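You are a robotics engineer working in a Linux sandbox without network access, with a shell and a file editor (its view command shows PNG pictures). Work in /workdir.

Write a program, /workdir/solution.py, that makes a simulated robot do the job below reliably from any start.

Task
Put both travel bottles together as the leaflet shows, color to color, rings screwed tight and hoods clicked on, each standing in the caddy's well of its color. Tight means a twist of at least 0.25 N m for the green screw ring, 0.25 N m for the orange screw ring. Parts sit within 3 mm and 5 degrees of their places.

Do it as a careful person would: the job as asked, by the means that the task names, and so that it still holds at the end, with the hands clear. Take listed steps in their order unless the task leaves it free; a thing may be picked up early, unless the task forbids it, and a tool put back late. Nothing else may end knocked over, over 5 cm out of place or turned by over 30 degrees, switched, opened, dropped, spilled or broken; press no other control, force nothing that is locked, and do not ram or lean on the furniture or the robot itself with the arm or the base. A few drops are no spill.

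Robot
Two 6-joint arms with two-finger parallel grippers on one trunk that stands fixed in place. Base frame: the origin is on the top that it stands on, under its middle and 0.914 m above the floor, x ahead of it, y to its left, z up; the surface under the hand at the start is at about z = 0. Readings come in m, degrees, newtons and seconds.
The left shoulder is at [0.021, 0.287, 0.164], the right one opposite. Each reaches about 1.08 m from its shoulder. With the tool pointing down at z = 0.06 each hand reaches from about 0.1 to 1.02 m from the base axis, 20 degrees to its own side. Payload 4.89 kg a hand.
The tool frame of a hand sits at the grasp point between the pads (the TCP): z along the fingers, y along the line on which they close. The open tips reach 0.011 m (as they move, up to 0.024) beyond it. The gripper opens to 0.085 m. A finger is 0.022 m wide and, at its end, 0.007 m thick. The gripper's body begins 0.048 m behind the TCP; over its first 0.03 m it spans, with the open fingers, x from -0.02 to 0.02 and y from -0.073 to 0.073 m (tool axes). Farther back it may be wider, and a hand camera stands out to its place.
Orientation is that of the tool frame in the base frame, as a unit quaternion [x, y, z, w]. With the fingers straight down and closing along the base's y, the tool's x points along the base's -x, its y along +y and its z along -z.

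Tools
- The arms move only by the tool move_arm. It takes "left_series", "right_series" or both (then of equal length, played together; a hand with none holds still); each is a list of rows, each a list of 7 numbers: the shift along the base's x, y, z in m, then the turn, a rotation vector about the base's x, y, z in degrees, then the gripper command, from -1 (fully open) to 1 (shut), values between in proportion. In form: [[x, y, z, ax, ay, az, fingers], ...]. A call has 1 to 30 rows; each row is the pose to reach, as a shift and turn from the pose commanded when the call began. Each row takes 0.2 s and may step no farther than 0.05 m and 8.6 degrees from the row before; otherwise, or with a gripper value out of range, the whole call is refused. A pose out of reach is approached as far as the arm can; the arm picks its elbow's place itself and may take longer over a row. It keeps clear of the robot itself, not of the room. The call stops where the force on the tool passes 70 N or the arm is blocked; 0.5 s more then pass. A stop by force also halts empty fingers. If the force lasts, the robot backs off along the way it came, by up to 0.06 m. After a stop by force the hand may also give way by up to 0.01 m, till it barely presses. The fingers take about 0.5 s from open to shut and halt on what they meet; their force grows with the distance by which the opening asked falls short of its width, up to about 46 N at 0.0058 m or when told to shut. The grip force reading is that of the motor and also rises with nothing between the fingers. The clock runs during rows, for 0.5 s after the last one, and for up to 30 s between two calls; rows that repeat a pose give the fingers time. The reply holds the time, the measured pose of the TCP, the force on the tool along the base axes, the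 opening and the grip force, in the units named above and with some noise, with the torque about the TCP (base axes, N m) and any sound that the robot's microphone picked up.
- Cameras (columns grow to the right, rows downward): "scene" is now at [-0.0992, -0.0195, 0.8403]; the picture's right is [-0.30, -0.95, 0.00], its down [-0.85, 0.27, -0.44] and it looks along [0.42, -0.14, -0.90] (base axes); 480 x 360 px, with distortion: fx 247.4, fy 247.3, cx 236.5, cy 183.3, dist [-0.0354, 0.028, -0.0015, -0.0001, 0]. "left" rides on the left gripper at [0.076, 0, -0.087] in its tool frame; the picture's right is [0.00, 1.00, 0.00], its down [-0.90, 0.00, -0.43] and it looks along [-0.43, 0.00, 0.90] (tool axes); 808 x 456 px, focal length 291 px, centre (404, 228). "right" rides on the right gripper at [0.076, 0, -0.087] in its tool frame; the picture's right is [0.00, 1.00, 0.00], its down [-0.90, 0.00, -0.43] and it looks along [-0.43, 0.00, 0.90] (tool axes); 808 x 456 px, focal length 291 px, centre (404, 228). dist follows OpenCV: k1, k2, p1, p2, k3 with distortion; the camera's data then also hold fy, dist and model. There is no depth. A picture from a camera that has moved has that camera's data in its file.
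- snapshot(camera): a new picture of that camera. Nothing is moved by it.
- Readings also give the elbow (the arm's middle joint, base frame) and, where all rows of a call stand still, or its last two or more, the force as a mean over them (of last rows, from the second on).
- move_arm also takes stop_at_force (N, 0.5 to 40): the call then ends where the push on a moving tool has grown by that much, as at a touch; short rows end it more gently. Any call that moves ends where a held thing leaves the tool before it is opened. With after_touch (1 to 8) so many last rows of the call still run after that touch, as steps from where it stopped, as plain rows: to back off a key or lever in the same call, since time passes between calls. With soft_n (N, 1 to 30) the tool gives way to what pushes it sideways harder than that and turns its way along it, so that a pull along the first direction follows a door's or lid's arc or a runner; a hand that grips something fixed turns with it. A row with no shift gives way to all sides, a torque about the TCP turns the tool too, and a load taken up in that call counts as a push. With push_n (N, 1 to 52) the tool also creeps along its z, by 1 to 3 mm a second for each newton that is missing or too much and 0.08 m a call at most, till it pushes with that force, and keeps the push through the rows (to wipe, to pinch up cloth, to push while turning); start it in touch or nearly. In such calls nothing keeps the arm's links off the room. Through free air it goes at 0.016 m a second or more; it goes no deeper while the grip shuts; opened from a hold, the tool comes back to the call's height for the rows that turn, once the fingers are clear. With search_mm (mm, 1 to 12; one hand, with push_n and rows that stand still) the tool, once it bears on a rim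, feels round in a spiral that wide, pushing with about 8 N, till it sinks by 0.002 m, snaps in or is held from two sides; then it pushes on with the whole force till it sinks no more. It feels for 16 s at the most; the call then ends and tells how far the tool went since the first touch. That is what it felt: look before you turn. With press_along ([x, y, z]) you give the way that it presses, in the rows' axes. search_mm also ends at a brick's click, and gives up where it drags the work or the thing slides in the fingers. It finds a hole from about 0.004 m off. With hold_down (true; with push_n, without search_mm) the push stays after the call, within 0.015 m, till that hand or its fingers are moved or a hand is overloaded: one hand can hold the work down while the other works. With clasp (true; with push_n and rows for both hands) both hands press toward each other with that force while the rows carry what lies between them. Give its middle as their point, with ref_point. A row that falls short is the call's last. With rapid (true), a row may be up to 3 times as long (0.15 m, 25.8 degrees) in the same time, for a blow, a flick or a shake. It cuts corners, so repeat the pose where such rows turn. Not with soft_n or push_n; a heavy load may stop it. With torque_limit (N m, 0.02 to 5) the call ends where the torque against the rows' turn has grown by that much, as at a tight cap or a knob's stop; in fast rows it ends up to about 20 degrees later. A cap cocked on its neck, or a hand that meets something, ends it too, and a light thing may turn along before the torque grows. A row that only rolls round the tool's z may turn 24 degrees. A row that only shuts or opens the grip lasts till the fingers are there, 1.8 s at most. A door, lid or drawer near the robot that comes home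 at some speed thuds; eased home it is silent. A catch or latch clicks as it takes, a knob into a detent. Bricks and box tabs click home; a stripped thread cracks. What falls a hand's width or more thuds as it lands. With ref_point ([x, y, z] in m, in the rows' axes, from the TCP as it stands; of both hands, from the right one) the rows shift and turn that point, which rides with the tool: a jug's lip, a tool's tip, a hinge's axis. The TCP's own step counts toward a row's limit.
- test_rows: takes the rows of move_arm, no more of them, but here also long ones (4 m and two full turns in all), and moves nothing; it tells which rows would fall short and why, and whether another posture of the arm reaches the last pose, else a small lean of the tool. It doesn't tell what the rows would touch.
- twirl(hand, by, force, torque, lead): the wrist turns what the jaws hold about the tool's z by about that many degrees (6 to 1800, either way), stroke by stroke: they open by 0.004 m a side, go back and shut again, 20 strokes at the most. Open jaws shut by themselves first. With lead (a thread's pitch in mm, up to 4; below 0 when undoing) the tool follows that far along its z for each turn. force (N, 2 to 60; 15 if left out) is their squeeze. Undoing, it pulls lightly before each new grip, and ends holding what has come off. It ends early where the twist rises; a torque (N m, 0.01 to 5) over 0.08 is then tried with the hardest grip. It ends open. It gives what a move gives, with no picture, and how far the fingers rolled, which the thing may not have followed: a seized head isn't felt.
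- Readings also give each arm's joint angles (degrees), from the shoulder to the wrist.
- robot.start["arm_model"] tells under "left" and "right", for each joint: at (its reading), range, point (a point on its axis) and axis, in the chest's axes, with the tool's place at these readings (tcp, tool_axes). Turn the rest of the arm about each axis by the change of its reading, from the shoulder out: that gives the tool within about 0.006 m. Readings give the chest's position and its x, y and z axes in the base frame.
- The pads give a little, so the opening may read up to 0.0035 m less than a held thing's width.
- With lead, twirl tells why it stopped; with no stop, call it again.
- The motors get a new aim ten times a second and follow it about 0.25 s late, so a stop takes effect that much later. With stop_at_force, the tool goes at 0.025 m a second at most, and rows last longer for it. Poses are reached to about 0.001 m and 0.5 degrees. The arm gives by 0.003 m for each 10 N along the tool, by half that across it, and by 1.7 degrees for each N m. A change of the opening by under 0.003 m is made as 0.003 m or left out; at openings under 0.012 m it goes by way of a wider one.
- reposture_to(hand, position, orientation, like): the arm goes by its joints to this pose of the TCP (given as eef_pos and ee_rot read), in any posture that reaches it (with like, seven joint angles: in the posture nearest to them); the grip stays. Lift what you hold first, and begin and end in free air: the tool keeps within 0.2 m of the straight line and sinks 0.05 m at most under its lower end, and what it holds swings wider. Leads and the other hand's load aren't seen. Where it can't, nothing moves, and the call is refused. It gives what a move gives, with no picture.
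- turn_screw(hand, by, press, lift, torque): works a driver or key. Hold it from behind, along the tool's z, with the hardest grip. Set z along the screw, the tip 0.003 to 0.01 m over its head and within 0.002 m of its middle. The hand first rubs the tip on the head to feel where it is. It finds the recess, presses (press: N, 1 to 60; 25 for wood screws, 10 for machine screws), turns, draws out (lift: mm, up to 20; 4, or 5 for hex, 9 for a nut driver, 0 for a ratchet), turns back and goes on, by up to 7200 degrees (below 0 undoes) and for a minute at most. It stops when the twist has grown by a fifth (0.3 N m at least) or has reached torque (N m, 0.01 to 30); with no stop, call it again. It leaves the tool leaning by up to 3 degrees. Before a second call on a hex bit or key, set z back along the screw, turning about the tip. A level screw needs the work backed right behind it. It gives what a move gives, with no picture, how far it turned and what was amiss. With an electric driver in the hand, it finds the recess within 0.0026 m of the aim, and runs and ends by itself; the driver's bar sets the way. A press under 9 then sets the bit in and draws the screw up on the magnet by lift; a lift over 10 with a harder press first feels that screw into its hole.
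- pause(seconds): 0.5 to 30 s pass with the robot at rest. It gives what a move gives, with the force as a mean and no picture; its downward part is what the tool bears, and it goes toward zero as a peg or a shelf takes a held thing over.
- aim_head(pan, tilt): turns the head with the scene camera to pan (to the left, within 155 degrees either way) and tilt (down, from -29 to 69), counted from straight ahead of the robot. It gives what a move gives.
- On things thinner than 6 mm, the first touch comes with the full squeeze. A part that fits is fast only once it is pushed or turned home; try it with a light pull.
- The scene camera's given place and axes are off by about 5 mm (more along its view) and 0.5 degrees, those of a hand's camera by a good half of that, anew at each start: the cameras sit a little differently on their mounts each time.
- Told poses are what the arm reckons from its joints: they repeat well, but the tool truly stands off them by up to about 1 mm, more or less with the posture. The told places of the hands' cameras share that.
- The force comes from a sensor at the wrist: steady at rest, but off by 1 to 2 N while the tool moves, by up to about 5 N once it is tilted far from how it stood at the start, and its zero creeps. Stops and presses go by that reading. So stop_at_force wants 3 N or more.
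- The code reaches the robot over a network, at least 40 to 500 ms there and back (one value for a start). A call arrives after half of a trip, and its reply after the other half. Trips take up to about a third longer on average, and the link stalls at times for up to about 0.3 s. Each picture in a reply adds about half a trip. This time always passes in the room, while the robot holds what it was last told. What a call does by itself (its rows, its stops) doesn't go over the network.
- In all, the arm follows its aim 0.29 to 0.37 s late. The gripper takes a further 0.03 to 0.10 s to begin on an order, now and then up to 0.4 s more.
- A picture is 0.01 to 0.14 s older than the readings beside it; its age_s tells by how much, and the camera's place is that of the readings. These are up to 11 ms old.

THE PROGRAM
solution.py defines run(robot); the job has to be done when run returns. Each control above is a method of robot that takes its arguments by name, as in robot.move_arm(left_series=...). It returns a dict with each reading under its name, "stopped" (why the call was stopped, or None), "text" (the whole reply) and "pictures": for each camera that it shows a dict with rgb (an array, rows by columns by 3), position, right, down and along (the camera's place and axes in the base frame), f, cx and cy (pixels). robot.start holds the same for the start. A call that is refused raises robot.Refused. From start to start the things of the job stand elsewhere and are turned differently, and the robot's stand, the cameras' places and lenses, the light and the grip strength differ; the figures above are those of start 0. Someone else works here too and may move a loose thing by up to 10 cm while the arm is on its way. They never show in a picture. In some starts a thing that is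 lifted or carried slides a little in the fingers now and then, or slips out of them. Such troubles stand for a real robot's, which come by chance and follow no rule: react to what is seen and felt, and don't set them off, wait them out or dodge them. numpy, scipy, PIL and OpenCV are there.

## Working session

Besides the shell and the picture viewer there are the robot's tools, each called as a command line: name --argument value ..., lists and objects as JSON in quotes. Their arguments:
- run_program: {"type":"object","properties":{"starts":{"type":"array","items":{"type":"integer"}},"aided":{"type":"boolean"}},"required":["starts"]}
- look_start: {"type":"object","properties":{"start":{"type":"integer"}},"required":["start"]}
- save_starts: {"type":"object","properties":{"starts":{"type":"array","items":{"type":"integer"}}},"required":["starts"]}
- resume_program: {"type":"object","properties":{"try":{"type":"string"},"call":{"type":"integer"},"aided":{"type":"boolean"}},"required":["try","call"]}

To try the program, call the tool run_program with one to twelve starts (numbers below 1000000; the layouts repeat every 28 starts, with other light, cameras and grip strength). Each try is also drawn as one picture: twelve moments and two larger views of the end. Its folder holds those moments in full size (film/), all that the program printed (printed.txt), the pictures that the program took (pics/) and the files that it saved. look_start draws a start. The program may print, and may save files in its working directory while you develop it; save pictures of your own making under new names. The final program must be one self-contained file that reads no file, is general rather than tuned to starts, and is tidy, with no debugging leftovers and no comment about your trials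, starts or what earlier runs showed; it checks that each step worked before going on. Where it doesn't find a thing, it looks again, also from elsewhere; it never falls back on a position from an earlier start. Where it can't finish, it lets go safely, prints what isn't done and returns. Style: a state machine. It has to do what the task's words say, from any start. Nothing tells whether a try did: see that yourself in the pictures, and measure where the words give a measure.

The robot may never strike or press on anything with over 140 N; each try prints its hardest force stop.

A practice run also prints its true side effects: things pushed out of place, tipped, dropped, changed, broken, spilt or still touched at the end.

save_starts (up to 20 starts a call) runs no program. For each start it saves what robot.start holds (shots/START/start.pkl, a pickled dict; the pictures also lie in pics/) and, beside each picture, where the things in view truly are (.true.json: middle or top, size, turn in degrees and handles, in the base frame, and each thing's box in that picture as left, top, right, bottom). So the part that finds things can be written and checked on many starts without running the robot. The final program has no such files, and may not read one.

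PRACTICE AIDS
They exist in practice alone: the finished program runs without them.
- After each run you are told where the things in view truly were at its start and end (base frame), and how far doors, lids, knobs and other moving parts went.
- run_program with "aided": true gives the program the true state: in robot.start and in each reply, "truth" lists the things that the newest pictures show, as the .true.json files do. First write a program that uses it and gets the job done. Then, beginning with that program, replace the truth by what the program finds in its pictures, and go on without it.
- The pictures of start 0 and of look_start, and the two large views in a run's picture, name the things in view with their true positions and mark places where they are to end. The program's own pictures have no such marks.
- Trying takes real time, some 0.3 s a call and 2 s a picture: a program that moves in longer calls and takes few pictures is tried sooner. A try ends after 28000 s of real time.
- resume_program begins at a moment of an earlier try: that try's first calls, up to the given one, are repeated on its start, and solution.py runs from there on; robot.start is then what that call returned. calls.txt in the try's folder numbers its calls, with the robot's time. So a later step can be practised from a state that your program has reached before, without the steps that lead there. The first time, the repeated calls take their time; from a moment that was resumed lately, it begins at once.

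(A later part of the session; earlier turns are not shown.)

```bash
cd /workdir && cat dev/src/25_map.py dev/src/35_scene.py; cat dev/tail_log.py dev/tail_drop.py; cat tmp/t59.py tmp/t66.py
```

```text
# ---------------------------------------------------------------- calibration and the map

GRAIN = 0.002


def grain(picture):
    """The counter's fine texture as seen from above, evened out in contrast."""
    grey = cv2.cvtColor(picture.rgb, cv2.COLOR_RGB2GRAY).astype(np.float32)
    flat = np.log(picture.flatten(grey, 0.0, GRAIN) + 20)
    detail = cv2.GaussianBlur(flat, (0, 0), 0.8) - cv2.GaussianBlur(flat, (0, 0), 2.5)
    detail /= np.sqrt(cv2.GaussianBlur(detail ** 2, (0, 0), 3) + 0.008 ** 2)
    inside = np.zeros(grey.shape, np.float32)
    inside[4:-4, 4:-4] = 1
    return np.tanh(detail) * picture.flatten(inside, 0.0, GRAIN)


def likeness(a, b, spread):
    """Local correlation of two textures."""
    def mean(image):
        return cv2.GaussianBlur(image, (0, 0), spread)
    return mean(a * b) / np.sqrt((mean(a * a) + 0.03) * (mean(b * b) + 0.03))


def apart(pictures):
    """Index pairs of pictures that were taken from different places."""
    return [(i, j) for i, j in itertools.combinations(range(len(pictures)), 2)
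            if np.linalg.norm(pictures[i].told[:3, 3] - pictures[j].told[:3, 3]) > 0.08]


# Edges of an open finger's pad that the camera sees against the background (tool frame).
PAD_EDGES = np.array([((0.011, 0.0440, 0.0080), (0.011, 0.0475, 0.0080)),
                      ((0.007, 0.0414, 0.0080), (-0.006, 0.0414, 0.0080)),
                      ((-0.0097, 0.0422, 0.003), (-0.0097, 0.0422, -0.013))])


def pad_marks(pictures):
    """For each pad edge: its middle, and a pixel and the normal of the line that it is seen on."""
    grey = np.mean([picture.rgb for picture in pictures], axis=(0, 3)).astype(np.float32)
    picture, steps, marks = pictures[-1], np.arange(-10, 10, 0.1), []
    for side in ([1, 1, 1], [1, -1, 1]):
        inner = picture.project(transform(picture.tool, np.array([0.002, 0.045, -0.005]) * side))[0]
        for ends in PAD_EDGES * side:
            points = transform(picture.tool, np.linspace(*ends, 7))
            pixels = picture.project(points)[0]
            normal = unit(pixels[-1] - pixels[0])[::-1] * [-1, 1]
            normal *= np.sign(normal @ (pixels[0] - inner))
            across = picture.sample(grey, pixels[:, None] + steps[:, None] * normal).mean(0)
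            step = steps[ndimage.gaussian_filter1d(across, 8, order=1).argmax()]
            marks.append((picture, points[3], pixels[3] + step * normal, normal))
    return marks


def common_spots(pictures, levels):
    """For pairs of pictures, the pixels at which both show the same bits of the counter."""
    textures = [(128 + 120 * grain(picture)).astype(np.uint8) for picture in pictures]
    spots = np.mgrid[10:textures[0].shape[1] - 10:22, 10:textures[0].shape[0] - 10:22]
    spots = spots.reshape(2, -1).T.astype(np.float32)
    lively = [cv2.blur(cv2.absdiff(t, 128), (21, 21))[tuple(spots.astype(int).T[::-1])] > 50
              for t in textures]
    matches = []
    for i, j in apart(pictures):
        here = spots[lively[i] & lively[j]]
        if len(here) < 10:
            continue
        there, found, error = cv2.calcOpticalFlowPyrLK(
            textures[i], textures[j], here, None, winSize=(21, 21), maxLevel=levels)
        good = (found[:, 0] > 0) & (error[:, 0] < 36) & (np.abs(there - here).max(1) < 8)
        if good.sum() >= 5:
            matches.append([(pictures[k], cv2.perspectiveTransform(
                cells[good][None].astype(float), pictures[k].plane(0.0, GRAIN))[0])
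                for k, cells in ((i, here), (j, there))])
    if sum(len(match[0][1]) for match in matches) < 200:
        raise Trouble("the counter shows too little texture to line the pictures up")
    return matches


def mismatch(matches):
    """By how many mm the pictures disagree on where their common spots lie."""
    return 1000 * np.concatenate([(a.cast(here) - b.cast(there))[:, :2].ravel()
                                  for (a, here), (b, there) in matches])


def calibrate(pictures, cameras):
    """Corrects the cameras' mounts by the counter's texture and by the open fingers' pads."""
    def misfit(values):
        for hand, v in zip(HANDS, values.reshape(2, 6)):
            cameras[hand].mount = make_pose(v[:3] / 1000, v[3:] / 500)
        pads = [(picture.project(point)[0] - pixel) @ normal for picture, point, pixel, normal in marks]
        return np.concatenate([mismatch(matches), np.repeat(pads, 400), 0.1 * values])

    marks = []
    for levels in (1, 0):
        matches = common_spots(pictures, levels)
        misfit(least_squares(misfit, np.zeros(12), loss="soft_l1").x)
        marks = [mark for hand in HANDS for mark in pad_marks([p for p in pictures if p.hand == hand])]


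def line_up(pictures):
    """Turns each picture a little, so that all agree on the counter's texture."""
    def misfit(values):
        for picture, pose, turn in zip(pictures, told, values.reshape(-1, 3)):
            picture.told = pose @ make_pose(turn=turn / 500)
        return np.concatenate([mismatch(matches), 3 * values])

    told, matches = [picture.told for picture in pictures], common_spots(pictures, 1)
    misfit(least_squares(misfit, np.zeros(3 * len(pictures)), loss="soft_l1", max_nfev=6).x)


def bare_counter(pictures):
    """For each picture, the cells in which it sees the same texture as two others do."""
    textures = [grain(picture) for picture in pictures]
    votes = np.zeros((len(pictures), *textures[0].shape), np.uint8)
    for i, j in apart(pictures):
        alike = likeness(textures[i], textures[j], 3.0) > 0.62
        votes[[i, j]] += alike
    disc = cv2.getStructuringElement(cv2.MORPH_ELLIPSE, (7, 7))
    return [cv2.morphologyEx((vote >= 2).astype(np.uint8), cv2.MORPH_OPEN, disc) for vote in votes]


def balance(pictures, counter, cameras):
    """Sets each camera's gain by the colour in which it sees the counter."""
    for hand in HANDS:
        seen = [picture.flatten(picture.rgb, 0.0, GRAIN)[bare > 0]
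                for picture, bare in zip(pictures, counter) if picture.hand == hand]
        cameras[hand].gain = COUNTER_COLOUR / np.median(np.vstack(seen), axis=0)


# ---------------------------------------------------------------- what is known of the counter

SURE = 0.85     # the agreement with the pictures that leaves no doubt,
FOUND = 0.62    # and the one that counts as a find
VENT_DISC = [(17, -0.3)]            # the circles that a teat hides, from its foot,
TEAT_TIP = [(9, 31), (4, 47)]       # and those that a hood hides


def due(thing, stack):
    """Whether a thing is the next to go on a stack."""
    return (LEAFLET[len(stack) - 1:][:1] == (thing.shape,)
            and (thing.colour == stack[0].colour or thing.colour not in COLOURS))


def put(parts, place):
    """Stands parts upright over a place, each at its height."""
    for part in parts:
        part.pose = upright(place, part.pose[2, 3])


class Scene:
    """The things and the map, as the pictures have shown them."""

    def __init__(self, body):
        self.body = body
        self.cameras = {hand: Camera() for hand in HANDS}
        self.things = [Thing(shape, colour) for shape in (WELL, BOTTLE, HOOD, RING) for colour in COLOURS]
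        self.things += [Thing(shape, colour) for shape, colour in 2 * [(VENT, "blue")] + 2 * [(TEAT, "grey")]]
        self.stacks = {well.colour: [well] for well in self.things[:2]}
        self.held = None        # the thing in a hand,
        self.holder = None      # that hand,
        self.in_hand = None     # and the thing's pose in its tool frame
        self.carving = Carving()
        unseen = np.zeros(GRID_SIZE, bool)
        unseen[int((0.25 - GRID_ORIGIN[0]) / CELL):, :, :int(CEILING / CELL)] = True
        self.fill(unseen)

    def fill(self, solid):
        self.distance = (ndimage.distance_transform_edt(~solid, CELL) - CELL / 2).astype(np.float32)

    def known(self, but=None):
        return [thing for thing in self.things if thing.pose is not None and thing is not but]

    def loose(self):
        placed = [thing for stack in self.stacks.values() for thing in stack]
        return [thing for thing in self.things if thing not in placed and thing is not self.held]

    def under(self, thing):
        """The stack on which a thing lies, if any."""
        return [part for stack in self.stacks.values() for part in stack
                if np.linalg.norm((thing.centre - stack[0].centre)[:2]) < WELL.radius]

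    def missing(self):
        return [thing for thing in self.things if thing.pose is None]

    def gaps(self, centres, radii, slack=0.0, beside=(), skip=False):
        """For each ball, the gap to the nearest obstacle; balls marked `skip` may be `beside` some things."""
        cells = ((centres - GRID_ORIGIN) / CELL).reshape(-1, 3).T
        gaps = ndimage.map_coordinates(self.distance, cells, order=1, mode="nearest")
        gaps = gaps.reshape(centres.shape[:-1]) + np.maximum(centres[..., 2] - GRID_SIZE[2] * CELL, 0) + slack
        for thing in self.known(but=self.held):
            gaps = np.minimum(gaps, np.where(skip & (thing in beside), 1.0, thing.distance(centres)))
        return gaps - radii

    def take(self, thing, hand):
        self.held, self.holder, self.in_hand = thing, hand, np.linalg.inv(self.body.pose(hand)) @ thing.pose

    def release(self):
        thing, thing.pose = self.held, self.body.pose(self.holder) @ self.in_hand
        self.held = self.holder = self.in_hand = None
        return thing

    def picture(self, hand):
        if self.held:
            self.held.pose = self.body.pose(self.holder) @ self.in_hand
        return Picture(hand, self.body.snapshot(hand), self.body, self.cameras[hand]).develop()

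    def calibrate(self, pictures):
        calibrate(pictures, self.cameras)
        balance(pictures, bare_counter(pictures), self.cameras)
        for picture in pictures:
            picture.develop()

    def chart(self, pictures):
        things = self.known(but=self.held)
        self.carving.add(pictures, bare_counter(pictures), things)
        self.fill(self.carving.solid(things))

    def match(self, parts, pictures, freedom):
        """The motion that fits parts to the pictures, and the agreement with them then."""
        motion = fit(parts, pictures, self.known(), freedom)
        return motion, agreement(parts, pictures, self.known(), motion)

    def refit(self, thing, pictures, least):
        """Corrects where a loose thing lies; tells whether the pictures show it, None if they cannot."""
        motion, score = self.match([thing], pictures, on_counter(thing.pose))
        if score is None:
            return None
        if score > least:
            thing.pose = motion @ thing.pose
        return bool(score > least)

    def refit_held(self, picture):
        """Corrects where the held thing sits in the fingers; of its height, only a clear slide down counts."""
        thing, jaws = self.held, picture.tool[:3, 1]
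        slides = [0.001 * jaws, 0.003 * np.cross(jaws, UP), 0.003 * UP]
        swings = [0.06 * jaws] if thing.shape in (BOTTLE, VENT) else []
        before, height = thing.pose, thing.centre[2]
        found = [(thing.shape.seen, before)]
        for drop in np.arange(0, thing.shape.height / 4, 0.008):
            thing.pose = shifted(before, -drop * UP)
            motion, score = self.match([thing], [picture], motions(slides, swings))
            sunk = height - transform(motion, thing.centre)[2]
            found.append(((score or 0) - 12 * drop, shifted(motion @ thing.pose, min(sunk, 0.001) * UP)))
        thing.pose = max(found, key=lambda pair: pair[0])[1]
        self.in_hand = np.linalg.inv(picture.tool) @ thing.pose

    def align(self, stack, pictures, with_top=False):
        """Corrects where a stack stands; returns the pictures' agreement with it, None if it is out of view."""
        marks = stack[:2] + [part for part in stack[2:][-1:] if with_top and part.shape is not TEAT]
        motion, score = self.match(marks, pictures, SLIDING)
        if score and score > WELL.seen:
            put(stack, transform(motion, stack[0].centre))
        return score

    def sits(self, thing, base, pictures, least):
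        """Whether the pictures show a thing squarely on the part under it."""
        def shows(colour, profile):
            points = transform(upright(base.centre, thing.shape.seat), circles(profile))
            return max(np.mean(picture.sample(picture.tones[colour], picture.project(points)[0]) > 50)
                       for picture in pictures)

        put([thing], base.centre)
        # A teat on a pale bottle and a hood on its ring are told by what they hide.
        if thing.shape is TEAT:
            return shows("blue", VENT_DISC) < 0.3 and (agreement([thing], pictures, self.known()) or 0) > 0.3
        if thing.shape is HOOD and shows(thing.colour, TEAT_TIP) < 0.4:
            return False
        motion, score = self.match([thing], pictures, SLIDING)
        leeway = 0.005 if thing.shape is BOTTLE else 0.003
        return (score or 0) > least and np.linalg.norm(motion[:3, 3]) < leeway

    def find_stack(self, stack, pictures):
        well, found = stack[0], []
        for place in well_places(well, pictures, [thing for thing in self.loose() if thing.pose is not None]):
            well.pose = upright(place, 0)
            put(stack, place)
            found.append((self.align(stack, pictures) or 0, well.centre))
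        score, place = max(found, key=lambda pair: pair[0])
        put(stack, place)
        if score < FOUND:
            well.pose = None

    def find_doubtful(self, thing, pictures):
        """Accepts a less than sure find of a thing: in its place, askew on its stack, or on the counter."""
        stacks = [stack for stack in self.stacks.values() if due(thing, stack)]
        places = [upright(stack[0].centre, thing.shape.seat) for stack in stacks]
        for stack, thing.pose in zip(stacks, places):
            if self.sits(thing, stack[-1], pictures, SURE):
                stack.append(thing)
                return
        score, pose = search(thing, pictures, self.known(but=thing), places)
        thing.pose = pose if score > FOUND else None

    def locate(self, pictures, thorough):
        """Finds what is missing or no longer where it was; doubtful finds count only when `thorough`."""
        line_up(pictures)
        stacks = self.stacks.values()
        for stack in stacks:
            if stack[0].pose is None or (self.align(stack, pictures) or 0) < FOUND:
                self.find_stack(stack, pictures)
        if any(stack[0].pose is None for stack in stacks):
            return
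        for thing in self.loose():
            if thing.pose is not None and self.refit(thing, pictures, FOUND) is False:
                thing.pose = None
        for thing in self.missing():
            score, pose = search(thing, pictures, self.known())
            thing.pose = pose if score > SURE else None
        for thing in self.missing() if thorough else []:
            self.find_doubtful(thing, pictures)
        # A falling part may have knocked another one off its stack.
        for stack in stacks if not self.missing() and not any(map(self.under, self.loose())) else []:
            if len(stack) > 2 and not self.sits(stack[-1], stack[-2], pictures, FOUND):
                stack.pop().pose = None




# ================= dev logging
import pickle,time,traceback,os
_L=open('log.txt','w'); _S=dict(state='',n=0,calls=0,job=None,truth=None)
def _log(*a): print(*a,file=_L,flush=True)
_f=lambda v,k=1000,d=1: ' '.join('%.*f'%(d,k*x) for x in v)
class _Spy:
    def __init__(s,r): s.r=r; s.start=r.start; s.Refused=r.Refused
    def move_arm(s,**k):
        if time.time()-_S['t0']>7000 or _S['calls']>1500: raise RuntimeError('dev budget')
        _S['calls']+=1; R=s.r.move_arm(**k); h='left' if 'left_series' in k else 'right'; rows=k[h+'_series']
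        extra=[l for l in R['text'].splitlines() if any(w in l for w in('heard','stopped','reach','slid','fell','left the'))]
        extra=[l[:170] for l in extra]
        _log('   #%d t%.0f %s n%d [%s] %s -> %s F %s Tz %.2f w %.1f g %.0f q6 %.0f'%(_S['calls'],R['clock'],h[0],len(rows),_f(rows[-1][:3]),{a:b for a,b in k.items() if 'series' not in a} or '',_f(R[h+'_eef_pos']),_f(R[h+'_ft_force'],1),R[h+'_ft_torque'][2],1000*R[h+'_grip_width'],R[h+'_gripper_force'],R[h+'_joint angles'][-1]),*extra)
        return R
    def snapshot(s,**k):
        if time.time()-_S['t0']>7000 or _S['calls']>1500: raise RuntimeError('dev budget')
        _S['calls']+=1; R=s.r.snapshot(**k); _S['truth']=R.get('truth'); return R
_picture=Scene.picture
def _spicture(self,hand):
    p=_picture(self,hand); _S['n']+=1
    pickle.dump(dict(hand=hand,state=_S['state'],pic=dict(rgb=p.rgb,f=p.lens[0,0],cx=p.lens[0,2]+.5,cy=p.lens[1,2]+.5,position=p.told[:3,3],right=p.told[:3,0],down=p.told[:3,1],along=p.told[:3,2]),truth=_S['truth'],
        reading={k:v for k,v in self.body.reading.items() if k not in('pictures','truth','arm_model')},cams={h:(c.mount,c.gain) for h,c in self.cameras.items()},
        poses=[t.pose for t in self.things],held=self.things.index(self.held) if self.held else None,stacks={c:[self.things.index(t) for t in st] for c,st in self.stacks.items()}),open('p%03d.pkl'%_S['n'],'wb'))
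    if _S['state'] not in('survey','search'): _log('   pic',_S['n'],'#%d'%_S['calls'])
    return p
Scene.picture=_spicture
def _true(th):
    key={'well':'caddy','bottle':th.colour+' travel','ring':th.colour+' screw','hood':th.colour+' bottle hood','vent':'vent','teat':'teat'}[th.shape.name]
    c=[t for t in _S['truth'] or [] if key in t['name'] and 'centre' in t]
    if not c or th.pose is None: return ''
    t=min(c,key=lambda t:np.linalg.norm(t['centre']-th.centre)); x=np.array(t['centre'])
    if th.shape is WELL: a=np.radians(t['yaw']); x=x+(0.05 if th.colour=='orange' else -0.05)*np.array([np.cos(a),np.sin(a),0])
    return 'ERR %s tilt %s yaw %s'%(_f(th.centre-x),t.get('tilt'),t.get('yaw'))
_match=Scene.match
def _smatch(self,parts,pictures,freedom,**o):
    m,sc=_match(self,parts,pictures,freedom,**o)
    if len(pictures)<2:
        th=parts[-1]; new=Thing(th.shape,th.colour,m@th.pose)
        _log('   fit','+'.join(p.shape.name for p in parts[:-1]),th,'dof',len(freedom),'score %.2f'%(-1 if sc is None else sc),'moved',_f(new.centre-th.centre),'foot',_f((new.pose-th.pose)[:3,3]),'tilt %.1f'%new.tilt,_true(new))
    return m,sc
Scene.match=_smatch
_sits=Scene.sits
def _ssits(self,thing,base,pictures,least):
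    r=_sits(self,thing,base,pictures,least); x=''
    if thing.shape is TEAT:
        disc=transform(base.pose,circles([(17,59.7)])); x='blue %.2f score %.2f '%(max(np.mean(p.sample(p.tones['blue'],p.project(disc)[0])>50) for p in pictures),agreement([thing],pictures,self.known()) or 0)+_true(thing)
    _log('   sits',thing,r,x); return r
Scene.sits=_ssits
_search=search
def search(thing,pictures,others,hunches=None):
    r=_search(thing,pictures,others,hunches)
    if _S['state']!='survey' or r[0]<0.8: _log('   search',thing,'H' if hunches is not None else '','%.2f'%r[0],'' if r[1] is None else _f(Thing(thing.shape,'',r[1]).centre)+' tilt %.0f'%Thing(thing.shape,'',r[1]).tilt)
    return r
def _wrap(name):
    f=getattr(Job,name)
    def g(self):
        _S['state']=name; _log(name.upper(),'#%d'%_S['calls'],'real %.0f'%(time.time()-_S['t0']))
        if name=='choose':
            sc=self.scene; ix=sc.things.index
            pickle.dump(dict(cams={h:(c.mount,c.gain) for h,c in sc.cameras.items()},poses=[t.pose for t in sc.things],stacks={c:[ix(t) for t in st] for c,st in sc.stacks.items()},fastened=[ix(t) for t in self.fastened],held=sc.held and ix(sc.held),hand=self.hand,asked=self.body.asked,
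                distance=sc.distance.astype(np.float16),reading={k:v for k,v in self.body.reading.items() if k not in('pictures','truth','arm_model')}),open('s%03d.pkl'%_S['calls'],'wb'))
        if name=='approach':
            t=self.transfer; _log('  ',t.thing,_f(t.thing.centre),'tilt %.0f'%t.thing.tilt,t.hand,'lean %.0f'%degrees_between(-t.pick.pose[:3,2],t.thing.pose[:3,2]),'tries',t.tries,'flipped'*t.grip.flipped,'park',t.park[0],'cost %.1f'%t.cost)
        try: return f(self)
        except Trouble as e: _log('TROUBLE',e); raise
    setattr(Job,name,g)
for _n in 'survey glance search choose approach grasp carry seat verify screw press recover finish set_down inspect'.split():
    if hasattr(Job,_n): _wrap(_n)
def run(robot):
    _S['t0']=time.time(); job=Job(_Spy(robot)); state=job.survey
    if robot.start['clock']>1:
        d=pickle.load(open(open('/workdir/tmp/resume.txt').read().strip(),'rb')); sc=job.scene
        for h,(m,g) in d['cams'].items(): sc.cameras[h].mount,sc.cameras[h].gain=m,g
        for t,p in zip(sc.things,d['poses']): t.pose=p
        sc.stacks={c:[sc.things[i] for i in st] for c,st in d['stacks'].items()}; job.fastened={sc.things[i] for i in d['fastened']}
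        sc.distance=d['distance'].astype(np.float32); job.hand=d['hand']; job.surveyed=True; job.body.asked=d['asked']; state=job.choose
        if 'left_eef_pos' not in robot.start: job.body.reading=d['reading']
    try: job.run(state)
    except Exception: traceback.print_exc(); traceback.print_exc(file=_L)


# ================= dev: drops on purpose
_D=dict(rng=None,plan={},done=set(),job=None)
_init=Job.__init__
def _dinit(self,robot):
    _init(self,robot); _D['job']=self; _D['rng']=np.random.default_rng(int(1e7*abs(robot.start['left_eef_pos'][0]*robot.start['right_eef_pos'][1]))+int(np.sum(robot.start['pictures']['left']['rgb'][::7,::7])))
Job.__init__=_dinit
_send=Body.send
def _dsend(self,hand,rows,**o):
    sc=_D['job'].scene; th=sc.held; rng=_D['rng']
    if th is not None and sc.holder==hand and id(th) not in _D['done'] and len(rows)>=3 and not o:
        if id(th) not in _D['plan']: _D['plan'][id(th)]=rng.choice(['no','grasp','carry'],p=[0.6,0.1,0.3])
        if _D['plan'][id(th)]==_S['state']:
            _D['done'].add(id(th)); k=len(rows) if _S['state']=='grasp' else int(rng.integers(2,len(rows)+1)); asked=self.asked[hand]
            f=lambda w:float(np.clip(1-2*w/OPEN,-1,1)); wide=min(OPEN,self.width(hand)+0.012+0.02*(th.shape is VENT))
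            self.reading=self.robot.move_arm(**{hand+'_series':[[*map(float,r),f(wide if i>=k-2 else asked)] for i,r in enumerate(rows[:k])]})
            self.aim[hand]=self.pose(hand); _send(self,hand,np.zeros((2,6))); _log('DROP',th,_f(self.pose(hand)[:3,3]))
            self.reading['stopped']='dev drop'; return False
    return _send(self,hand,rows,**o)
Body.send=_dsend
import sys; sys.path.insert(0,'/workdir/dev')
from st import *
for a in sys.argv[1:]:
    run,n=a.split(':'); f='/workdir/runs/%s/s%03d.pkl'%(run if '_' in run else '027_start'+run,int(n))
    job=state(f); s=a
    for k in range(4):
      t0=time.time()
      try:
        r=job.choose(); t=job.transfer
        print(s,r.__name__,t.thing,'tilt %.0f'%t.thing.tilt,t.hand,'F'*t.grip.flipped,'lean %.0f'%degrees_between(-t.pick.pose[:3,2],t.thing.pose[:3,2]),'tool %.0f roll %.2f'%(degrees_between(-t.pick.pose[:3,2],UP),t.pick.pose[2,1]),'to',[(int(round(degrees_between(x[:3,2],UP))),x[:2,3].round(2)) for x in t.spots],'cost %.1f'%t.cost,'%.0fs'%(time.time()-t0),flush=True); break
      except Trouble as e: s+=' dead(%.0fs)'%(time.time()-t0)
    else: print(s)
import sys; sys.path.insert(0,'/workdir/dev')
from st import *
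fs=sorted(glob.glob('/workdir/runs/%s/s*.pkl'%sys.argv[1]),key=lambda f:int(f.split('/s')[-1][:-4])); f=[f for f in fs if int(f.split('/s')[-1][:-4])>=int(sys.argv[2])][0]
job=state(f); sc=job.scene; pl=job.planner; LW=0.018; from dataclasses import replace
x=np.array(list(map(float,sys.argv[3].split(','))))
th=min([t for t in sc.loose() if t.pose is not None],key=lambda t:np.linalg.norm(t.centre[:2]-x)); print(f[-8:],th,th.centre.round(3),th.tilt.round(),th.pose[:3,2].round(2))
out=[]
for grips in (GRIPS,FLIPPED_GRIPS):
 if th.shape in grips:
  grip=grips[th.shape]; grip=replace(grip,wide=(grip.wide+grip.width)/2)
  for hand,park,other in pl.waiting_arms([-18,-85]):
   for lean in range(-90,91,15):
    grasp=grasp_pose(th.shape,grip,lean); poses=th.pose@HEADINGS@grasp; load=load_balls(th.shape,np.linalg.inv(grasp))
    poses=poses[(np.abs(poses[:, 2, 1]) < max(0.52, 1.2 - th.tilt / 40)) & (poses[:, 2, 2] < 0)]
    if not len(poses): continue
    for wname,w in (('up',np.broadcast_to(HOVER*UP,(len(poses),3))),('back',-HOVER*poses[:,:3,2])):
        rows=[]
        for share in (0,.25,.5,.75,1):
            q=inverse(hand,shifted(poses,share*w)); ok=~np.isnan(q).any(1); q[~ok]=PARK
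            s,g=pl.gaps(hand,q,(grip.wide,grip.width),other,None,[th],LW*(1-share)); s2,g2=pl.gaps(hand,q,(grip.wide,grip.width),other,load-[0,0,0,0.035*(1-share)],[th],LW*(1-share))
            rows.append(np.where(ok[:,None],np.column_stack([s,g,g2]),-1))
        rows=np.array(rows); v=np.minimum(rows[...,2].min(0)-0.003,rows[...,0].min(0)); k=v.argmax()
        out.append((v[k],'%s p%d %s lean %d %s tooltilt %.0f spare %s hand %s load %s'%(hand[0],park[0],'F'*grip.flipped,lean,wname,degrees_between(-poses[k,:3,2],UP),*((1000*rows[:,k,j]).round().astype(int) for j in range(3)))))
for v,s in sorted(out)[::-1][:7]: print('%5.0f'%(1000*v),s)
```

```bash
cd /workdir && cat dev/src/20_picture.py dev/src/30_find.py dev/src/32_carve.py
```

```text
# ---------------------------------------------------------------- pictures

COUNTER_COLOUR = np.array([140.0, 116.0, 90.0])


@dataclass
class Camera:
    """What the survey has taught about a hand camera."""
    mount: np.ndarray = field(default_factory=make_pose)
    gain: np.ndarray = field(default_factory=lambda: np.ones(3))


def draw(canvas, polygon, value):
    cv2.fillConvexPoly(canvas, np.round(np.clip(polygon, -4000, 4000) * 16).astype(np.int32), value, shift=4)


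def hull(pixels):
    """Indices of the corners of the convex hull, clockwise in the picture."""
    return cv2.convexHull(pixels.astype(np.float32), returnPoints=False).ravel()


class Picture:
    """A hand camera's picture, with the robot's own outline in it."""

    def __init__(self, hand, shot, body, camera):
        self.hand, self.camera = hand, camera
        self.rgb = np.asarray(shot["rgb"])
        self.size = self.rgb.shape[1::-1]
        self.lens = np.array([[shot["f"], 0, shot["cx"] - 0.5],
                              [0, shot["f"], shot["cy"] - 0.5], [0, 0, 1]])
        self.told = make_pose(shot["position"])
        axes = np.column_stack([shot["right"], shot["down"], shot["along"]])
        self.told[:3, :3] = Rotation.from_matrix(axes).as_matrix()
        self.tool = body.pose(hand)
        self.opening = body.width(hand)
        self.robot = np.vstack([TRUNK, body.balls(OTHER[hand]), body.balls(hand)[:np.argmax(links("wrist1"))]])

    @property
    def pose(self):
        return self.told @ self.camera.mount

    def develop(self):
        """Works out how strongly each colour shows (-100 to 100) and how far off the robot is (cm)."""
        gain = self.camera.gain.astype(np.float32)
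        smooth = cv2.GaussianBlur(np.minimum(self.rgb * gain, 255 * gain.min()), (0, 0), 0.7)
        light = smooth.max(2)
        red, green, blue = (smooth / (np.minimum(light, 125)[..., None] + 10)).transpose(2, 0, 1)
        tint = np.maximum(np.abs(red - blue), 1.3 * np.abs(2 * green - red - blue))
        tones = {"green": (np.minimum(green - red, green - blue) - 0.06) / 0.15,
                 "orange": np.minimum((red - green - 0.25) / 0.15, (red - blue - 0.5) / 0.27),
                 "blue": np.minimum((blue - red - 0.15) / 0.25, (blue - green) / 0.1),
                 "grey": np.minimum((0.31 - tint) / 0.16, (light - 38) / 16)}
        self.tones = {name: np.int16(100 * np.clip(tone, -1, 1)) for name, tone in tones.items()}
        self.robot_depth = np.full(self.rgb.shape[:2], 255, np.uint8)
        pixels, depths = self.project(self.robot[:, :3])
        rim = circles([(1000, 0)])[0, ::3]
        for k in np.argsort(-depths):
            if depths[k] > 1.5 * self.robot[k, 3]:
                facing = Rotation.align_vectors([self.robot[k, :3] - self.pose[:3, 3]], [UP])[0]
                edge = self.robot[k, :3] + facing.apply(rim) * (self.robot[k, 3] + 0.004)
                draw(self.robot_depth, self.project(edge)[0], 100 * depths[k])
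        pad, tip = self.opening / 2, finger_reach(self.opening)
        blocks = [(0.012, [(y, z) for y in (pad - 0.0015, pad + 0.009) for z in (tip - 0.001, tip - 0.04)]),
                  (0.016, [(pad - 0.002, tip - 0.036), (pad + 0.02, tip - 0.034), (0.7 * pad + 0.048, -0.05),
                           (0.01, -0.062), (0.07, -0.07)]),
                  (0.018, [(0.0, -0.054), (0.03, -0.052), (0.0, -0.07), (0.03, -0.07)])]
        for (half, corners), side in itertools.product(blocks, (1, -1)):
            points = np.array([(x, side * y, z) for y, z in corners for x in (-half, half)])
            pixels = self.project(transform(self.tool, points))[0]
            draw(self.robot_depth, pixels[hull(pixels)], 0)
        return self

    def project(self, points):
        """Pixels and depths of points."""
        pose = self.pose
        seen = (points - pose[:3, 3]) @ pose[:3, :3] @ self.lens.T
        return seen[..., :2] / np.maximum(seen[..., 2:], 1e-4), seen[..., 2]

    def cast(self, pixels, height=0.0):
        """Where the rays through pixels meet a level plane."""
        pose = self.pose
        rays = ((pixels - self.lens[:2, 2]) / self.lens[0, 0]) @ pose[:3, :2].T + pose[:3, 2]
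        return pose[:3, 3] + rays * (height - pose[2, 3]) / np.minimum(rays[..., 2:], -1e-3)

    def sample(self, image, pixels):
        """The image's values at pixels; zero outside it."""
        flat = np.clip(pixels, -9, 9999).astype(np.float32).reshape(-1, pixels.shape[-2], 2)
        values = cv2.remap(image, flat, None, cv2.INTER_LINEAR)
        return values.reshape(pixels.shape[:-1] + image.shape[2:]).astype(float)

    def plane(self, height, cell):
        """The homography from the cells of a level grid to pixels."""
        to_camera = np.linalg.inv(self.pose)[:3]
        grid = np.array([[0, cell, GRID_ORIGIN[0]], [cell, 0, GRID_ORIGIN[1]], [0, 0, height], [0, 0, 1]])
        return self.lens @ to_camera @ grid

    def depths(self, height, cell):
        """How far in front of the camera the cells of a level grid lie."""
        rows, columns = (np.arange(round(n * CELL / cell), dtype=np.float32) for n in GRID_SIZE[:2])
        per_column, per_row, first = self.plane(height, cell)[2].astype(np.float32)
        return np.add.outer(per_row * rows, per_column * columns) + first

    def flatten(self, image, height, cell):
        """The image as it falls on a level grid; rows run along x, columns along y."""
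        depths = self.depths(height, cell)
        flat = cv2.warpPerspective(image, self.plane(height, cell), depths.shape[::-1],
                                   flags=cv2.INTER_LINEAR | cv2.WARP_INVERSE_MAP)
        flat[depths < 0.02] = 0
        return flat


# ---------------------------------------------------------------- finding things

PATCH = 96
EDGE_WEIGHT = 0.1


class Silhouette:
    """How a thing at a given pose would show in a picture, drawn on a small square patch."""

    def __init__(self, picture, thing, pose, others):
        shape = thing.shape
        self.picture, self.tone = picture, picture.tones[thing.colour]
        self.usable = False
        middle, self.depth = picture.project(transform(pose, UP * shape.height / 2))
        if self.depth < 0.06 or np.any(middle < -30) or np.any(middle > np.add(picture.size, 30)):
            return
        self.solids = [self.polygon(pose, piece) for piece in shape.pieces]
        self.holes = [self.polygon(pose, [end]) for end in shape.bore or []]
        corners = np.vstack([pixels for _, pixels in self.solids])
        self.zoom = PATCH / (1.4 * np.ptp(corners, axis=0).max())
        self.corner = (corners.min(0) + corners.max(0) - PATCH / self.zoom) / 2
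        self.mask = self.paint(self.solids).max(0)
        self.doubtful = np.zeros_like(self.mask)    # where the colour may show for another reason
        if shape.glass:
            # The band's outside shows well, its inside only dimly.
            level = 1000 * transform(np.linalg.inv(pose), picture.pose[:3, 3])[2]
            low, high = shape.pieces[0]
            ends = [self.polygon(pose, [end]) for end in (low, high)]
            self.holes = [end for end, faces in zip(ends, (level < low[1], level > high[1])) if faces]
            self.doubtful = self.mask & ~self.paint(ends).min(0)
        if self.holes:
            self.mask = self.mask & ~self.paint(self.holes).min(0)
        self.visible = self.cut(picture.robot_depth) > 100 * self.depth
        for other in others:
            spot, depth = picture.project(other.centre)
            near = np.linalg.norm(spot - middle) * min(depth, self.depth) < 0.12 * picture.lens[0, 0]
            if other is not thing and depth > 0.05 and near:
                if depth < self.depth:
                    self.visible &= ~self.cover(other.pose, other.shape.body)
                elif other.colour == thing.colour:
                    self.doubtful |= self.cover(other.pose, other.shape.pieces)
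        self.shown = (self.mask & self.visible).sum()
        self.usable = self.shown > max(0.25 * self.mask.sum(), 25 * self.zoom ** 2)

    def cover(self, pose, profiles):
        return self.paint([self.polygon(pose, profile) for profile in profiles]).max(0)

    def polygon(self, pose, profile):
        points = transform(pose, circles(profile)).reshape(-1, 3)
        pixels = self.picture.project(points)[0]
        corners = hull(pixels)
        return points[corners], pixels[corners]

    def paint(self, polygons):
        layers = np.zeros((len(polygons), PATCH, PATCH), np.uint8)
        for layer, (_, pixels) in zip(layers, polygons):
            draw(layer, (pixels - self.corner) * self.zoom, 1)
        return layers > 0

    def cut(self, image):
        scaling = np.column_stack([np.eye(2) / self.zoom, self.corner])
        return cv2.warpAffine(image, scaling, (PATCH, PATCH), flags=cv2.INTER_LINEAR | cv2.WARP_INVERSE_MAP)

    def overlap(self):
        """How well the colour fills the silhouette and stays within it, from 0 to 1."""
        tone = np.clip(0.02 * self.cut(self.tone) - 0.4, 0, 1) * self.visible
        inside = cv2.distanceTransform(self.mask.astype(np.uint8), cv2.DIST_L2, 3)
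        outside = cv2.distanceTransform((~self.mask).astype(np.uint8), cv2.DIST_L2, 3)
        core = (inside > 0.5 * self.zoom + 0.5) & self.visible
        fringe = (outside > 0.7 * self.zoom + 0.5) & (outside < 12) & ~self.doubtful
        return tone[core].sum() / (core.sum() + tone[fringe].sum() + 1)

    def edges(self, reach):
        """Points of the outline, their outward normals, and how far out the colour's edge is seen."""
        points, pixels, normals = [], [], []
        for sign, polygons in ((1, self.solids), (-1, self.holes)):
            for corners, spots in polygons:
                ring = np.hstack([corners, spots])
                ring = np.vstack([ring, ring[:1]])
                length = np.r_[0, np.linalg.norm(np.diff(ring[:, 3:], axis=0), axis=1).cumsum()]
                marks = np.arange(0, length[-1], 2.0)
                here, after = (np.column_stack([np.interp(marks + ahead, length, column) for column in ring.T])
                               for ahead in (0, 0.05))
                points.append(here[:, :3])
                pixels.append(here[:, 3:])
                normals.append(sign * unit(after[:, 3:] - here[:, 3:])[:, ::-1] * [1, -1])
        points, pixels, normals = map(np.vstack, (points, pixels, normals))

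        def at(layer, offset):
            spots = np.round((pixels - self.corner) * self.zoom + offset * normals).astype(int)
            return layer[tuple(np.clip(spots, 0, PATCH - 1).T[::-1])]

        margin = 2 * self.zoom + 1
        free = at(self.mask, -2) & ~at(self.mask, 2) & at(self.visible, margin) & at(self.visible, -margin)
        points, pixels, normals = points[free], pixels[free], normals[free]
        if not free.any():
            return points, normals, np.zeros(0)

        def across(image, offsets):
            return self.picture.sample(image, pixels[:, None] + offsets[..., None] * normals[:, None])

        span = max(reach * self.picture.lens[0, 0] / self.depth, 2.0)
        steps = np.arange(-span - 1.5, span + 1.6, 0.5)
        tone = across(self.tone, steps) / 100
        coloured = np.clip(4 * tone[:, :-6] + 0.4, 0, 1)
        drop = ndimage.uniform_filter1d(coloured * (tone[:, :-6] - tone[:, 6:]), 3, axis=1)
        best = (drop - 0.25 * np.abs(steps[3:-3]) / span).argmax(1)
        offsets = steps[3:-3][best]
        for _ in range(2):
            colours = across(self.picture.rgb, offsets[:, None] + np.linspace(-2, 2, 9))
            contrast = colours[:, 0] - colours[:, -1]
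            share = np.einsum("nkc,nc->nk", colours - colours[:, -1:], contrast) / ((contrast ** 2).sum(1) + 1)[:, None]
            offsets = offsets + np.clip((share.sum(1) - 4.5) / 2, -0.8, 0.8)
        found = drop[np.arange(len(best)), best] > 0.3
        return points[found], normals[found], offsets[found]


def silhouettes(parts, picture, others, motion):
    views = (Silhouette(picture, part, motion @ part.pose, others) for part in parts)
    return [view for view in views if view.usable]


def agreement(parts, pictures, others, motion=np.eye(4)):
    """How well the better half of the pictures agrees with the moved parts; None if none would show them."""
    scores = []
    for views in filter(None, (silhouettes(parts, picture, others, motion) for picture in pictures)):
        areas = [view.shown / view.zoom ** 2 for view in views]
        scores.append(np.average([view.overlap() for view in views], weights=areas))
    return np.mean(sorted(scores)[-max(2, (len(scores) + 1) // 2):]) if scores else None


def motions(shifts=(), turns=()):
    """Ways in which a pose may be off, each as long as its likely size."""
    return np.array([[*shift, 0, 0, 0] for shift in shifts] + [[0, 0, 0, *turn] for turn in turns])


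SLIDING = motions(0.03 * np.eye(3)[:2])
ROLLING = motions(0.03 * np.eye(3)[:2], [UP])


def on_counter(pose):
    """The freedom of a part at rest."""
    return SLIDING if abs(pose[2, 2]) > 0.99 else ROLLING


def rocking(pose):
    """The freedom of a lying part that may have one end on something flat."""
    return np.vstack([ROLLING, motions([0.001 * UP], [0.03 * np.cross(UP, pose[:3, 2])])])


def tumbling(_pose):
    """The freedom of a part that leans on something."""
    return motions(0.01 * np.eye(3), 0.3 * np.eye(3))


def fit(parts, pictures, others, freedom):
    """The motion, made up of the given ways, that brings the parts' outlines onto their edges."""
    pivot, motion, amounts = parts[0].centre, np.eye(4), np.zeros(len(freedom))
    for reach in (0.008, 0.004, 0.002, 0.001):
        slopes, misses, slack = [], [], []
        for view in (view for picture in pictures for view in silhouettes(parts, picture, others, motion)):
            points, normals, offsets = view.edges(reach)
            speeds = freedom[:, None, :3] + np.cross(freedom[:, None, 3:], points - pivot)
            flow = view.picture.project(points + 1e-3 * speeds)[0] - view.picture.project(points)[0]
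            slopes.append(1e3 * (flow * normals).sum(-1).T)
            misses.append(offsets)
            slack.append(np.full(len(offsets), 0.5 + 0.15 * reach * view.picture.lens[0, 0] / view.depth))
        if sum(map(len, misses)) < 8:
            break
        slopes, misses, slack = map(np.concatenate, (slopes, misses, slack))
        step = np.zeros(len(freedom))
        for leniency in (4, 2, 1, 1, 1):
            weights = EDGE_WEIGHT / (1 + ((misses - slopes @ step) / (leniency * slack)) ** 2) / slack ** 2
            step = np.linalg.solve(slopes.T * weights @ slopes + np.eye(len(freedom)),
                                   slopes.T @ (weights * misses) - amounts)
        amounts += step
        change = amounts @ freedom
        motion = make_pose(pivot + change[:3], change[3:]) @ make_pose(-pivot)
    return motion


def blobs(thing, pictures):
    """Per picture, the middles of patches of the thing's colour and about its size."""
    for picture in pictures:
        mask = ((picture.tones[thing.colour] > 55) & (picture.robot_depth > 0)).astype(np.uint8)
        if thing.colour == "grey":
            mask = cv2.morphologyEx(mask, cv2.MORPH_OPEN, np.ones((5, 5), np.uint8))
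        _, _, stats, middles = cv2.connectedComponentsWithStats(mask)
        scale = picture.project(picture.cast(middles, 0.03))[1] / picture.lens[0, 0]
        share = stats[:, cv2.CC_STAT_AREA] * scale ** 2 / (np.pi * thing.shape.radius ** 2)
        yield picture, middles[(share > 0.1) & (share < 4.5) & (stats[:, cv2.CC_STAT_AREA] > 30)]


WORK_AREA = np.array([[-0.12, -0.78], [0.72, 0.78]])


def well_places(well, pictures, others):
    """The few free places at which the pictures show most of a well's rim."""
    grid = np.mgrid[WORK_AREA[0, 0]:WORK_AREA[1, 0]:0.008, WORK_AREA[0, 1]:WORK_AREA[1, 1]:0.008]
    places = np.column_stack([*grid.reshape(2, -1), np.zeros(grid[0].size)])
    votes = np.zeros(len(places))
    for picture in pictures:
        tone = np.maximum(picture.tones[well.colour], 0)
        rim, around = (picture.sample(tone, picture.project(places[:, None] + ring[::4])[0]).mean(1)
                       for ring in circles([(35, 36), (52, 0)]))
        votes += np.maximum(rim - 0.5 * around, 0) ** 2
    for other in others:
        votes[other.distance(places) < 0.02] = 0
    votes[votes < ndimage.maximum_filter(votes.reshape(grid[0].shape), 7).ravel()] = 0
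    return places[np.argsort(-votes)[:4]]


def colour_middle(shape):
    return UP * np.mean(sum(shape.pieces, []), axis=0)[1] / 1000


def headed(shape, tilt, place, floor=0.0):
    """Poses of a part in one of its rests, at all headings, with its colour over a place."""
    for heading in range(0, 360, 30) if tilt % 180 else [0]:
        pose = resting(shape, (0, 0), tilt, heading)
        yield shifted(pose, np.r_[(place - transform(pose, colour_middle(shape)))[:2], floor])


def guesses(thing, tilt, pictures, others, floor=0.0):
    """Rough poses of a thing in one of its rests, wherever several pictures show its colour."""
    shape = thing.shape
    height = floor + transform(resting(shape, (0, 0), tilt), colour_middle(shape))[2]
    places = [picture.cast(middles, height) for picture, middles in blobs(thing, pictures)]
    if shape.glass and not tilt:
        # Only the near side of the band shows.
        places = [spots + 0.02 * unit((spots - picture.pose[:3, 3]) * [1, 1, 0])
                  for spots, picture in zip(places, pictures)]
    places = np.vstack(places)
    places = places[np.all((places[:, :2] > WORK_AREA[0]) & (places[:, :2] < WORK_AREA[1]), axis=1)]
    for other in others:
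        # The caddy's plate round the wells is as pale as a teat.
        places = places[other.distance(places) > (0.02 if (shape, other.shape) == (TEAT, WELL) else 0.004)]
    while len(places):
        close = np.linalg.norm(places[:, None] - places, axis=2) < 0.012
        group = close[close.sum(1).argmax()]
        if group.sum() < min(2, len(pictures) / 4):
            return
        yield from headed(shape, tilt, places[group].mean(0), floor)
        places = places[~group]


def possible(shape, pose, others):
    """Whether a part at a pose keeps out of the counter and of the wells' walls."""
    points = transform(pose, circles(sum(shape.body, [])))
    in_wall = [np.abs(np.linalg.norm((points - other.centre)[..., :2], axis=-1) - 0.035) < 0.003
               for other in others if other.shape is WELL]
    return np.all(points[..., 2] > np.where(np.any(in_wall, axis=0), 0.028, -0.006))


def search(thing, pictures, others, hunches=None):
    """How well the best pose for a thing is borne out, and that pose.

    The thing is sought at rest on the counter. With hunches, it may also lie on something,
    lean, or be near one of them.
    """
    shape, found = thing.shape, [(0.0, None)]

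    def rating(pose):
        score = agreement([Thing(shape, thing.colour, pose)], pictures, others) or 0
        if shape.glass:
            # The band alone looks much like a well, so the pale glass has to show too.
            glass = agreement([Thing(shape.glass, "grey", pose)], pictures, others) or 0
            score = 0.7 * score + 0.95 * glass - 0.27
        return score

    def likely(poses, count=4):
        ranked = sorted(((rating(pose), pose) for pose in poses), key=lambda pair: -pair[0])
        return [pose for score, pose in ranked[:count] if score > (0 if shape.glass else 0.2)]

    def consider(poses, freedoms, penalty):
        for pose in poses:
            for freedom in freedoms:
                pose = fit([Thing(shape, thing.colour, pose)], pictures, others, freedom(pose)) @ pose
            if possible(shape, pose, others):
                found.append((rating(pose) - penalty, pose))
        found.sort(key=lambda pair: -pair[0])
        return found[0]

    for tilt in shape.rests:
        freedoms = [on_counter, rocking] if tilt % 180 else [on_counter]
        score, pose = consider(likely(guesses(thing, tilt, pictures, others)), freedoms, 0.02 * (tilt != 0))
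        if score > 0.9 and 180 not in shape.rests:
            break
    if score > 0.5 and (pose[2, 2] < 0.99 or score < 0.85):
        # A part that has fallen over looks much the same from several sides.
        place = transform(pose, colour_middle(shape))
        for tilt in shape.rests:
            score, pose = consider(likely(headed(shape, tilt, place), 12), [on_counter] * 2, 0.02 * (tilt != 0))
    if hunches is not None and score < 0.8:
        raised = (pose for tilt, floor in itertools.product(shape.rests, (0.035, 0.07))
                  for pose in guesses(thing, tilt, pictures, others, floor))
        near = [pose for score, pose in found[:4] if score > 0.35]
        score, pose = consider(hunches + near + likely(raised), [tumbling] * 2, 0.08)
    return score, pose
def lines_of_sight(picture, bare, things):
    """For each pixel, the depth up to which the way is seen to be free."""
    sight = 9.0 * cv2.warpPerspective(bare, picture.plane(0.0, GRAIN), picture.size).astype(np.float32)
    pixels = np.dstack(np.meshgrid(*map(np.arange, picture.size)))
    sight[picture.cast(pixels)[..., 0] < GRID_ORIGIN[0]] = 0
    for thing in things:
        view = Silhouette(picture, thing, thing.pose, things)
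        if view.usable and view.overlap() > 0.65:
            wider = 1000 * thing.shape.radius + 7
            _, pixels = view.polygon(thing.pose, [(wider, -3), (wider, 1000 * thing.shape.height + 3)])
            patch = np.zeros_like(sight)
            draw(patch, pixels, view.depth + thing.shape.radius)
            sight = np.maximum(sight, patch)
    sight[picture.robot_depth == 0] = 0
    return sight


class Carving:
    """Which cells up to CEILING the pictures look through, to the counter or to a known thing."""

    def __init__(self):
        self.free, self.well_free, self.in_view = np.zeros((3, *GRID_SIZE), np.int16)
        self.counter = np.zeros(GRID_SIZE[:2], np.uint8)

    def add(self, pictures, bare_cells, things):
        seen = np.argwhere(np.max(bare_cells, axis=0))[::7, ::-1] * GRAIN / CELL
        draw(self.counter, seen[hull(seen)], 1)
        for picture, bare in zip(pictures, bare_cells):
            sight = lines_of_sight(picture, bare, things)
            for layer in range(int(CEILING / CELL)):
                height = layer * CELL
                depths = np.abs(picture.depths(height, CELL))
                through = np.uint8(picture.flatten(sight, height, CELL) > depths)
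                self.free[..., layer] += through
                self.well_free[..., layer] += cv2.erode(through, None) if height > 0.08 else through
                self.in_view[..., layer] += picture.flatten(picture.robot_depth, height, CELL) > 250

    def solid(self, things):
        """The cells that something other than the robot and the things may fill."""
        glimpsed = self.free > 0.04 * self.in_view
        # Open frames let some sight through, and low down free space is seen from most sides.
        hidden = ~glimpsed | ((self.free <= 0.25 * self.in_view) & (CELL * np.arange(GRID_SIZE[2]) < 0.08))
        cells = np.nonzero((hidden | (self.well_free == 0)) & (self.in_view >= 2))
        points = GRID_ORIGIN + CELL * np.column_stack(cells)
        explained = points[:, 0] < 0.12
        for hand in HANDS:
            explained |= np.linalg.norm((points - SHOULDER * MIRROR[hand])[:, :2], axis=1) < 0.09
        for thing in things:
            explained |= thing.distance(points) < 0.008
            if thing.shape is WELL:
                # The work needs the room round the wells, so there a glimpse has to do.
                explained |= glimpsed[cells] & (np.linalg.norm((points - thing.centre)[:, :2], axis=1) < 0.07)
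        doubtful = np.zeros(GRID_SIZE, bool)
        doubtful[cells] = ~explained
        solid = ndimage.binary_opening(doubtful & hidden, np.ones((2, 2, 2)))

        # Whatever is there stands on the counter and overhangs its foot only so far.
        feet = solid[..., 1] & solid[..., 4] & ndimage.binary_erosion(self.counter, iterations=5)
        overhang = 0.015 + 0.35 * CELL * np.arange(GRID_SIZE[2])
        solid &= ndimage.distance_transform_edt(~feet, CELL)[..., None] < overhang
        lumps = ndimage.label(solid)[0]
        solid &= np.isin(lumps, lumps[..., :5])
        # The edge of a thin sheet slips between the cells, so the lumps grow where there is doubt.
        return ndimage.binary_dilation(solid, np.ones((3, 3, 3)), 3, doubtful)
```

```bash
cd /workdir && export OMP_NUM_THREADS=1; ls runs | tail -30; grep -n "TROUBLE\|DROP" runs/029_start60/log.txt | head -30; ls runs/029_start60/s*.pkl; cat dev/st.py
```

```text
027_start34
027_start35
027_start36
027_start37
027_start38
027_start39
028_start40
028_start41
028_start42
028_start43
028_start44
028_start45
028_start46
028_start47
028_start48
028_start49
028_start50
028_start51
029_start52
029_start53
029_start54
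029_start55
029_start56
029_start57
029_start58
029_start59
029_start60
029_start61
029_start62
029_start63
80:TROUBLE the orange bottle is not where it was
234:DROP grey teat 271.2 -4.2 179.5
235:TROUBLE the right arm was stopped on its way: dev drop
269:DROP grey teat 401.8 -19.2 159.3
270:TROUBLE the right arm was stopped on its way: dev drop
342:TROUBLE I find no clear grasp for a teat
357:TROUBLE I find no clear grasp for a teat
393:TROUBLE I find no clear grasp for a teat
407:TROUBLE I find no clear grasp for a teat
420:TROUBLE I find no clear grasp for a teat
454:TROUBLE I find no clear grasp for a teat
467:TROUBLE I find no clear grasp for a teat
480:TROUBLE I find no clear grasp for a teat
516:TROUBLE I find no clear grasp for a teat
529:TROUBLE I find no clear grasp for a teat
542:TROUBLE I find no clear grasp for a teat
runs/029_start60/s051.pkl
runs/029_start60/s068.pkl
runs/029_start60/s092.pkl
runs/029_start60/s112.pkl
runs/029_start60/s131.pkl
runs/029_start60/s150.pkl
runs/029_start60/s173.pkl
runs/029_start60/s226.pkl
runs/029_start60/s246.pkl
runs/029_start60/s260.pkl
runs/029_start60/s303.pkl
runs/029_start60/s316.pkl
runs/029_start60/s328.pkl
runs/029_start60/s367.pkl
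runs/029_start60/s379.pkl
runs/029_start60/s391.pkl
runs/029_start60/s434.pkl
runs/029_start60/s446.pkl
runs/029_start60/s458.pkl
"""A saved state as a Job."""
from surv import *
def state(f):
    d=pickle.load(open(f,'rb')); r=dict(d['reading']); job=Job(Fake(r)); sc=job.scene
    for h,(m,g) in d['cams'].items(): sc.cameras[h].mount,sc.cameras[h].gain=m,g
    for t,p in zip(sc.things,d['poses']): t.pose=p
    sc.stacks={c:[sc.things[i] for i in st] for c,st in d['stacks'].items()}; job.fastened={sc.things[i] for i in d['fastened']}
    sc.distance=d['distance'].astype(np.float32); job.hand=d['hand']; job.surveyed=True; job.body.asked=d['asked']
    return job
def pictures(run,first,last):
    pics=[]; cams=loadp(run,last)[0].d['cams']; cams={h:Camera(*cams[h]) for h in HANDS}
    for n in range(first,last+1):
        d=pickle.load(open('/workdir/runs/%s/p%03d.pkl'%(run,n),'rb'))
        p=Picture(d['hand'],d['pic'],Body(Fake(d['reading'])),cams[d['hand']]).develop(); p.truth=d['truth']; p.reading=d['reading']; p.state=d['state']; pics.append(p)
    T=list({(t['name'],round(t['centre'][0]*25),round(t['centre'][1]*25)):t for p in pics for t in p.truth or [] if 'centre' in t and 'size' in t}.values())
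    return pics,cams,T
```

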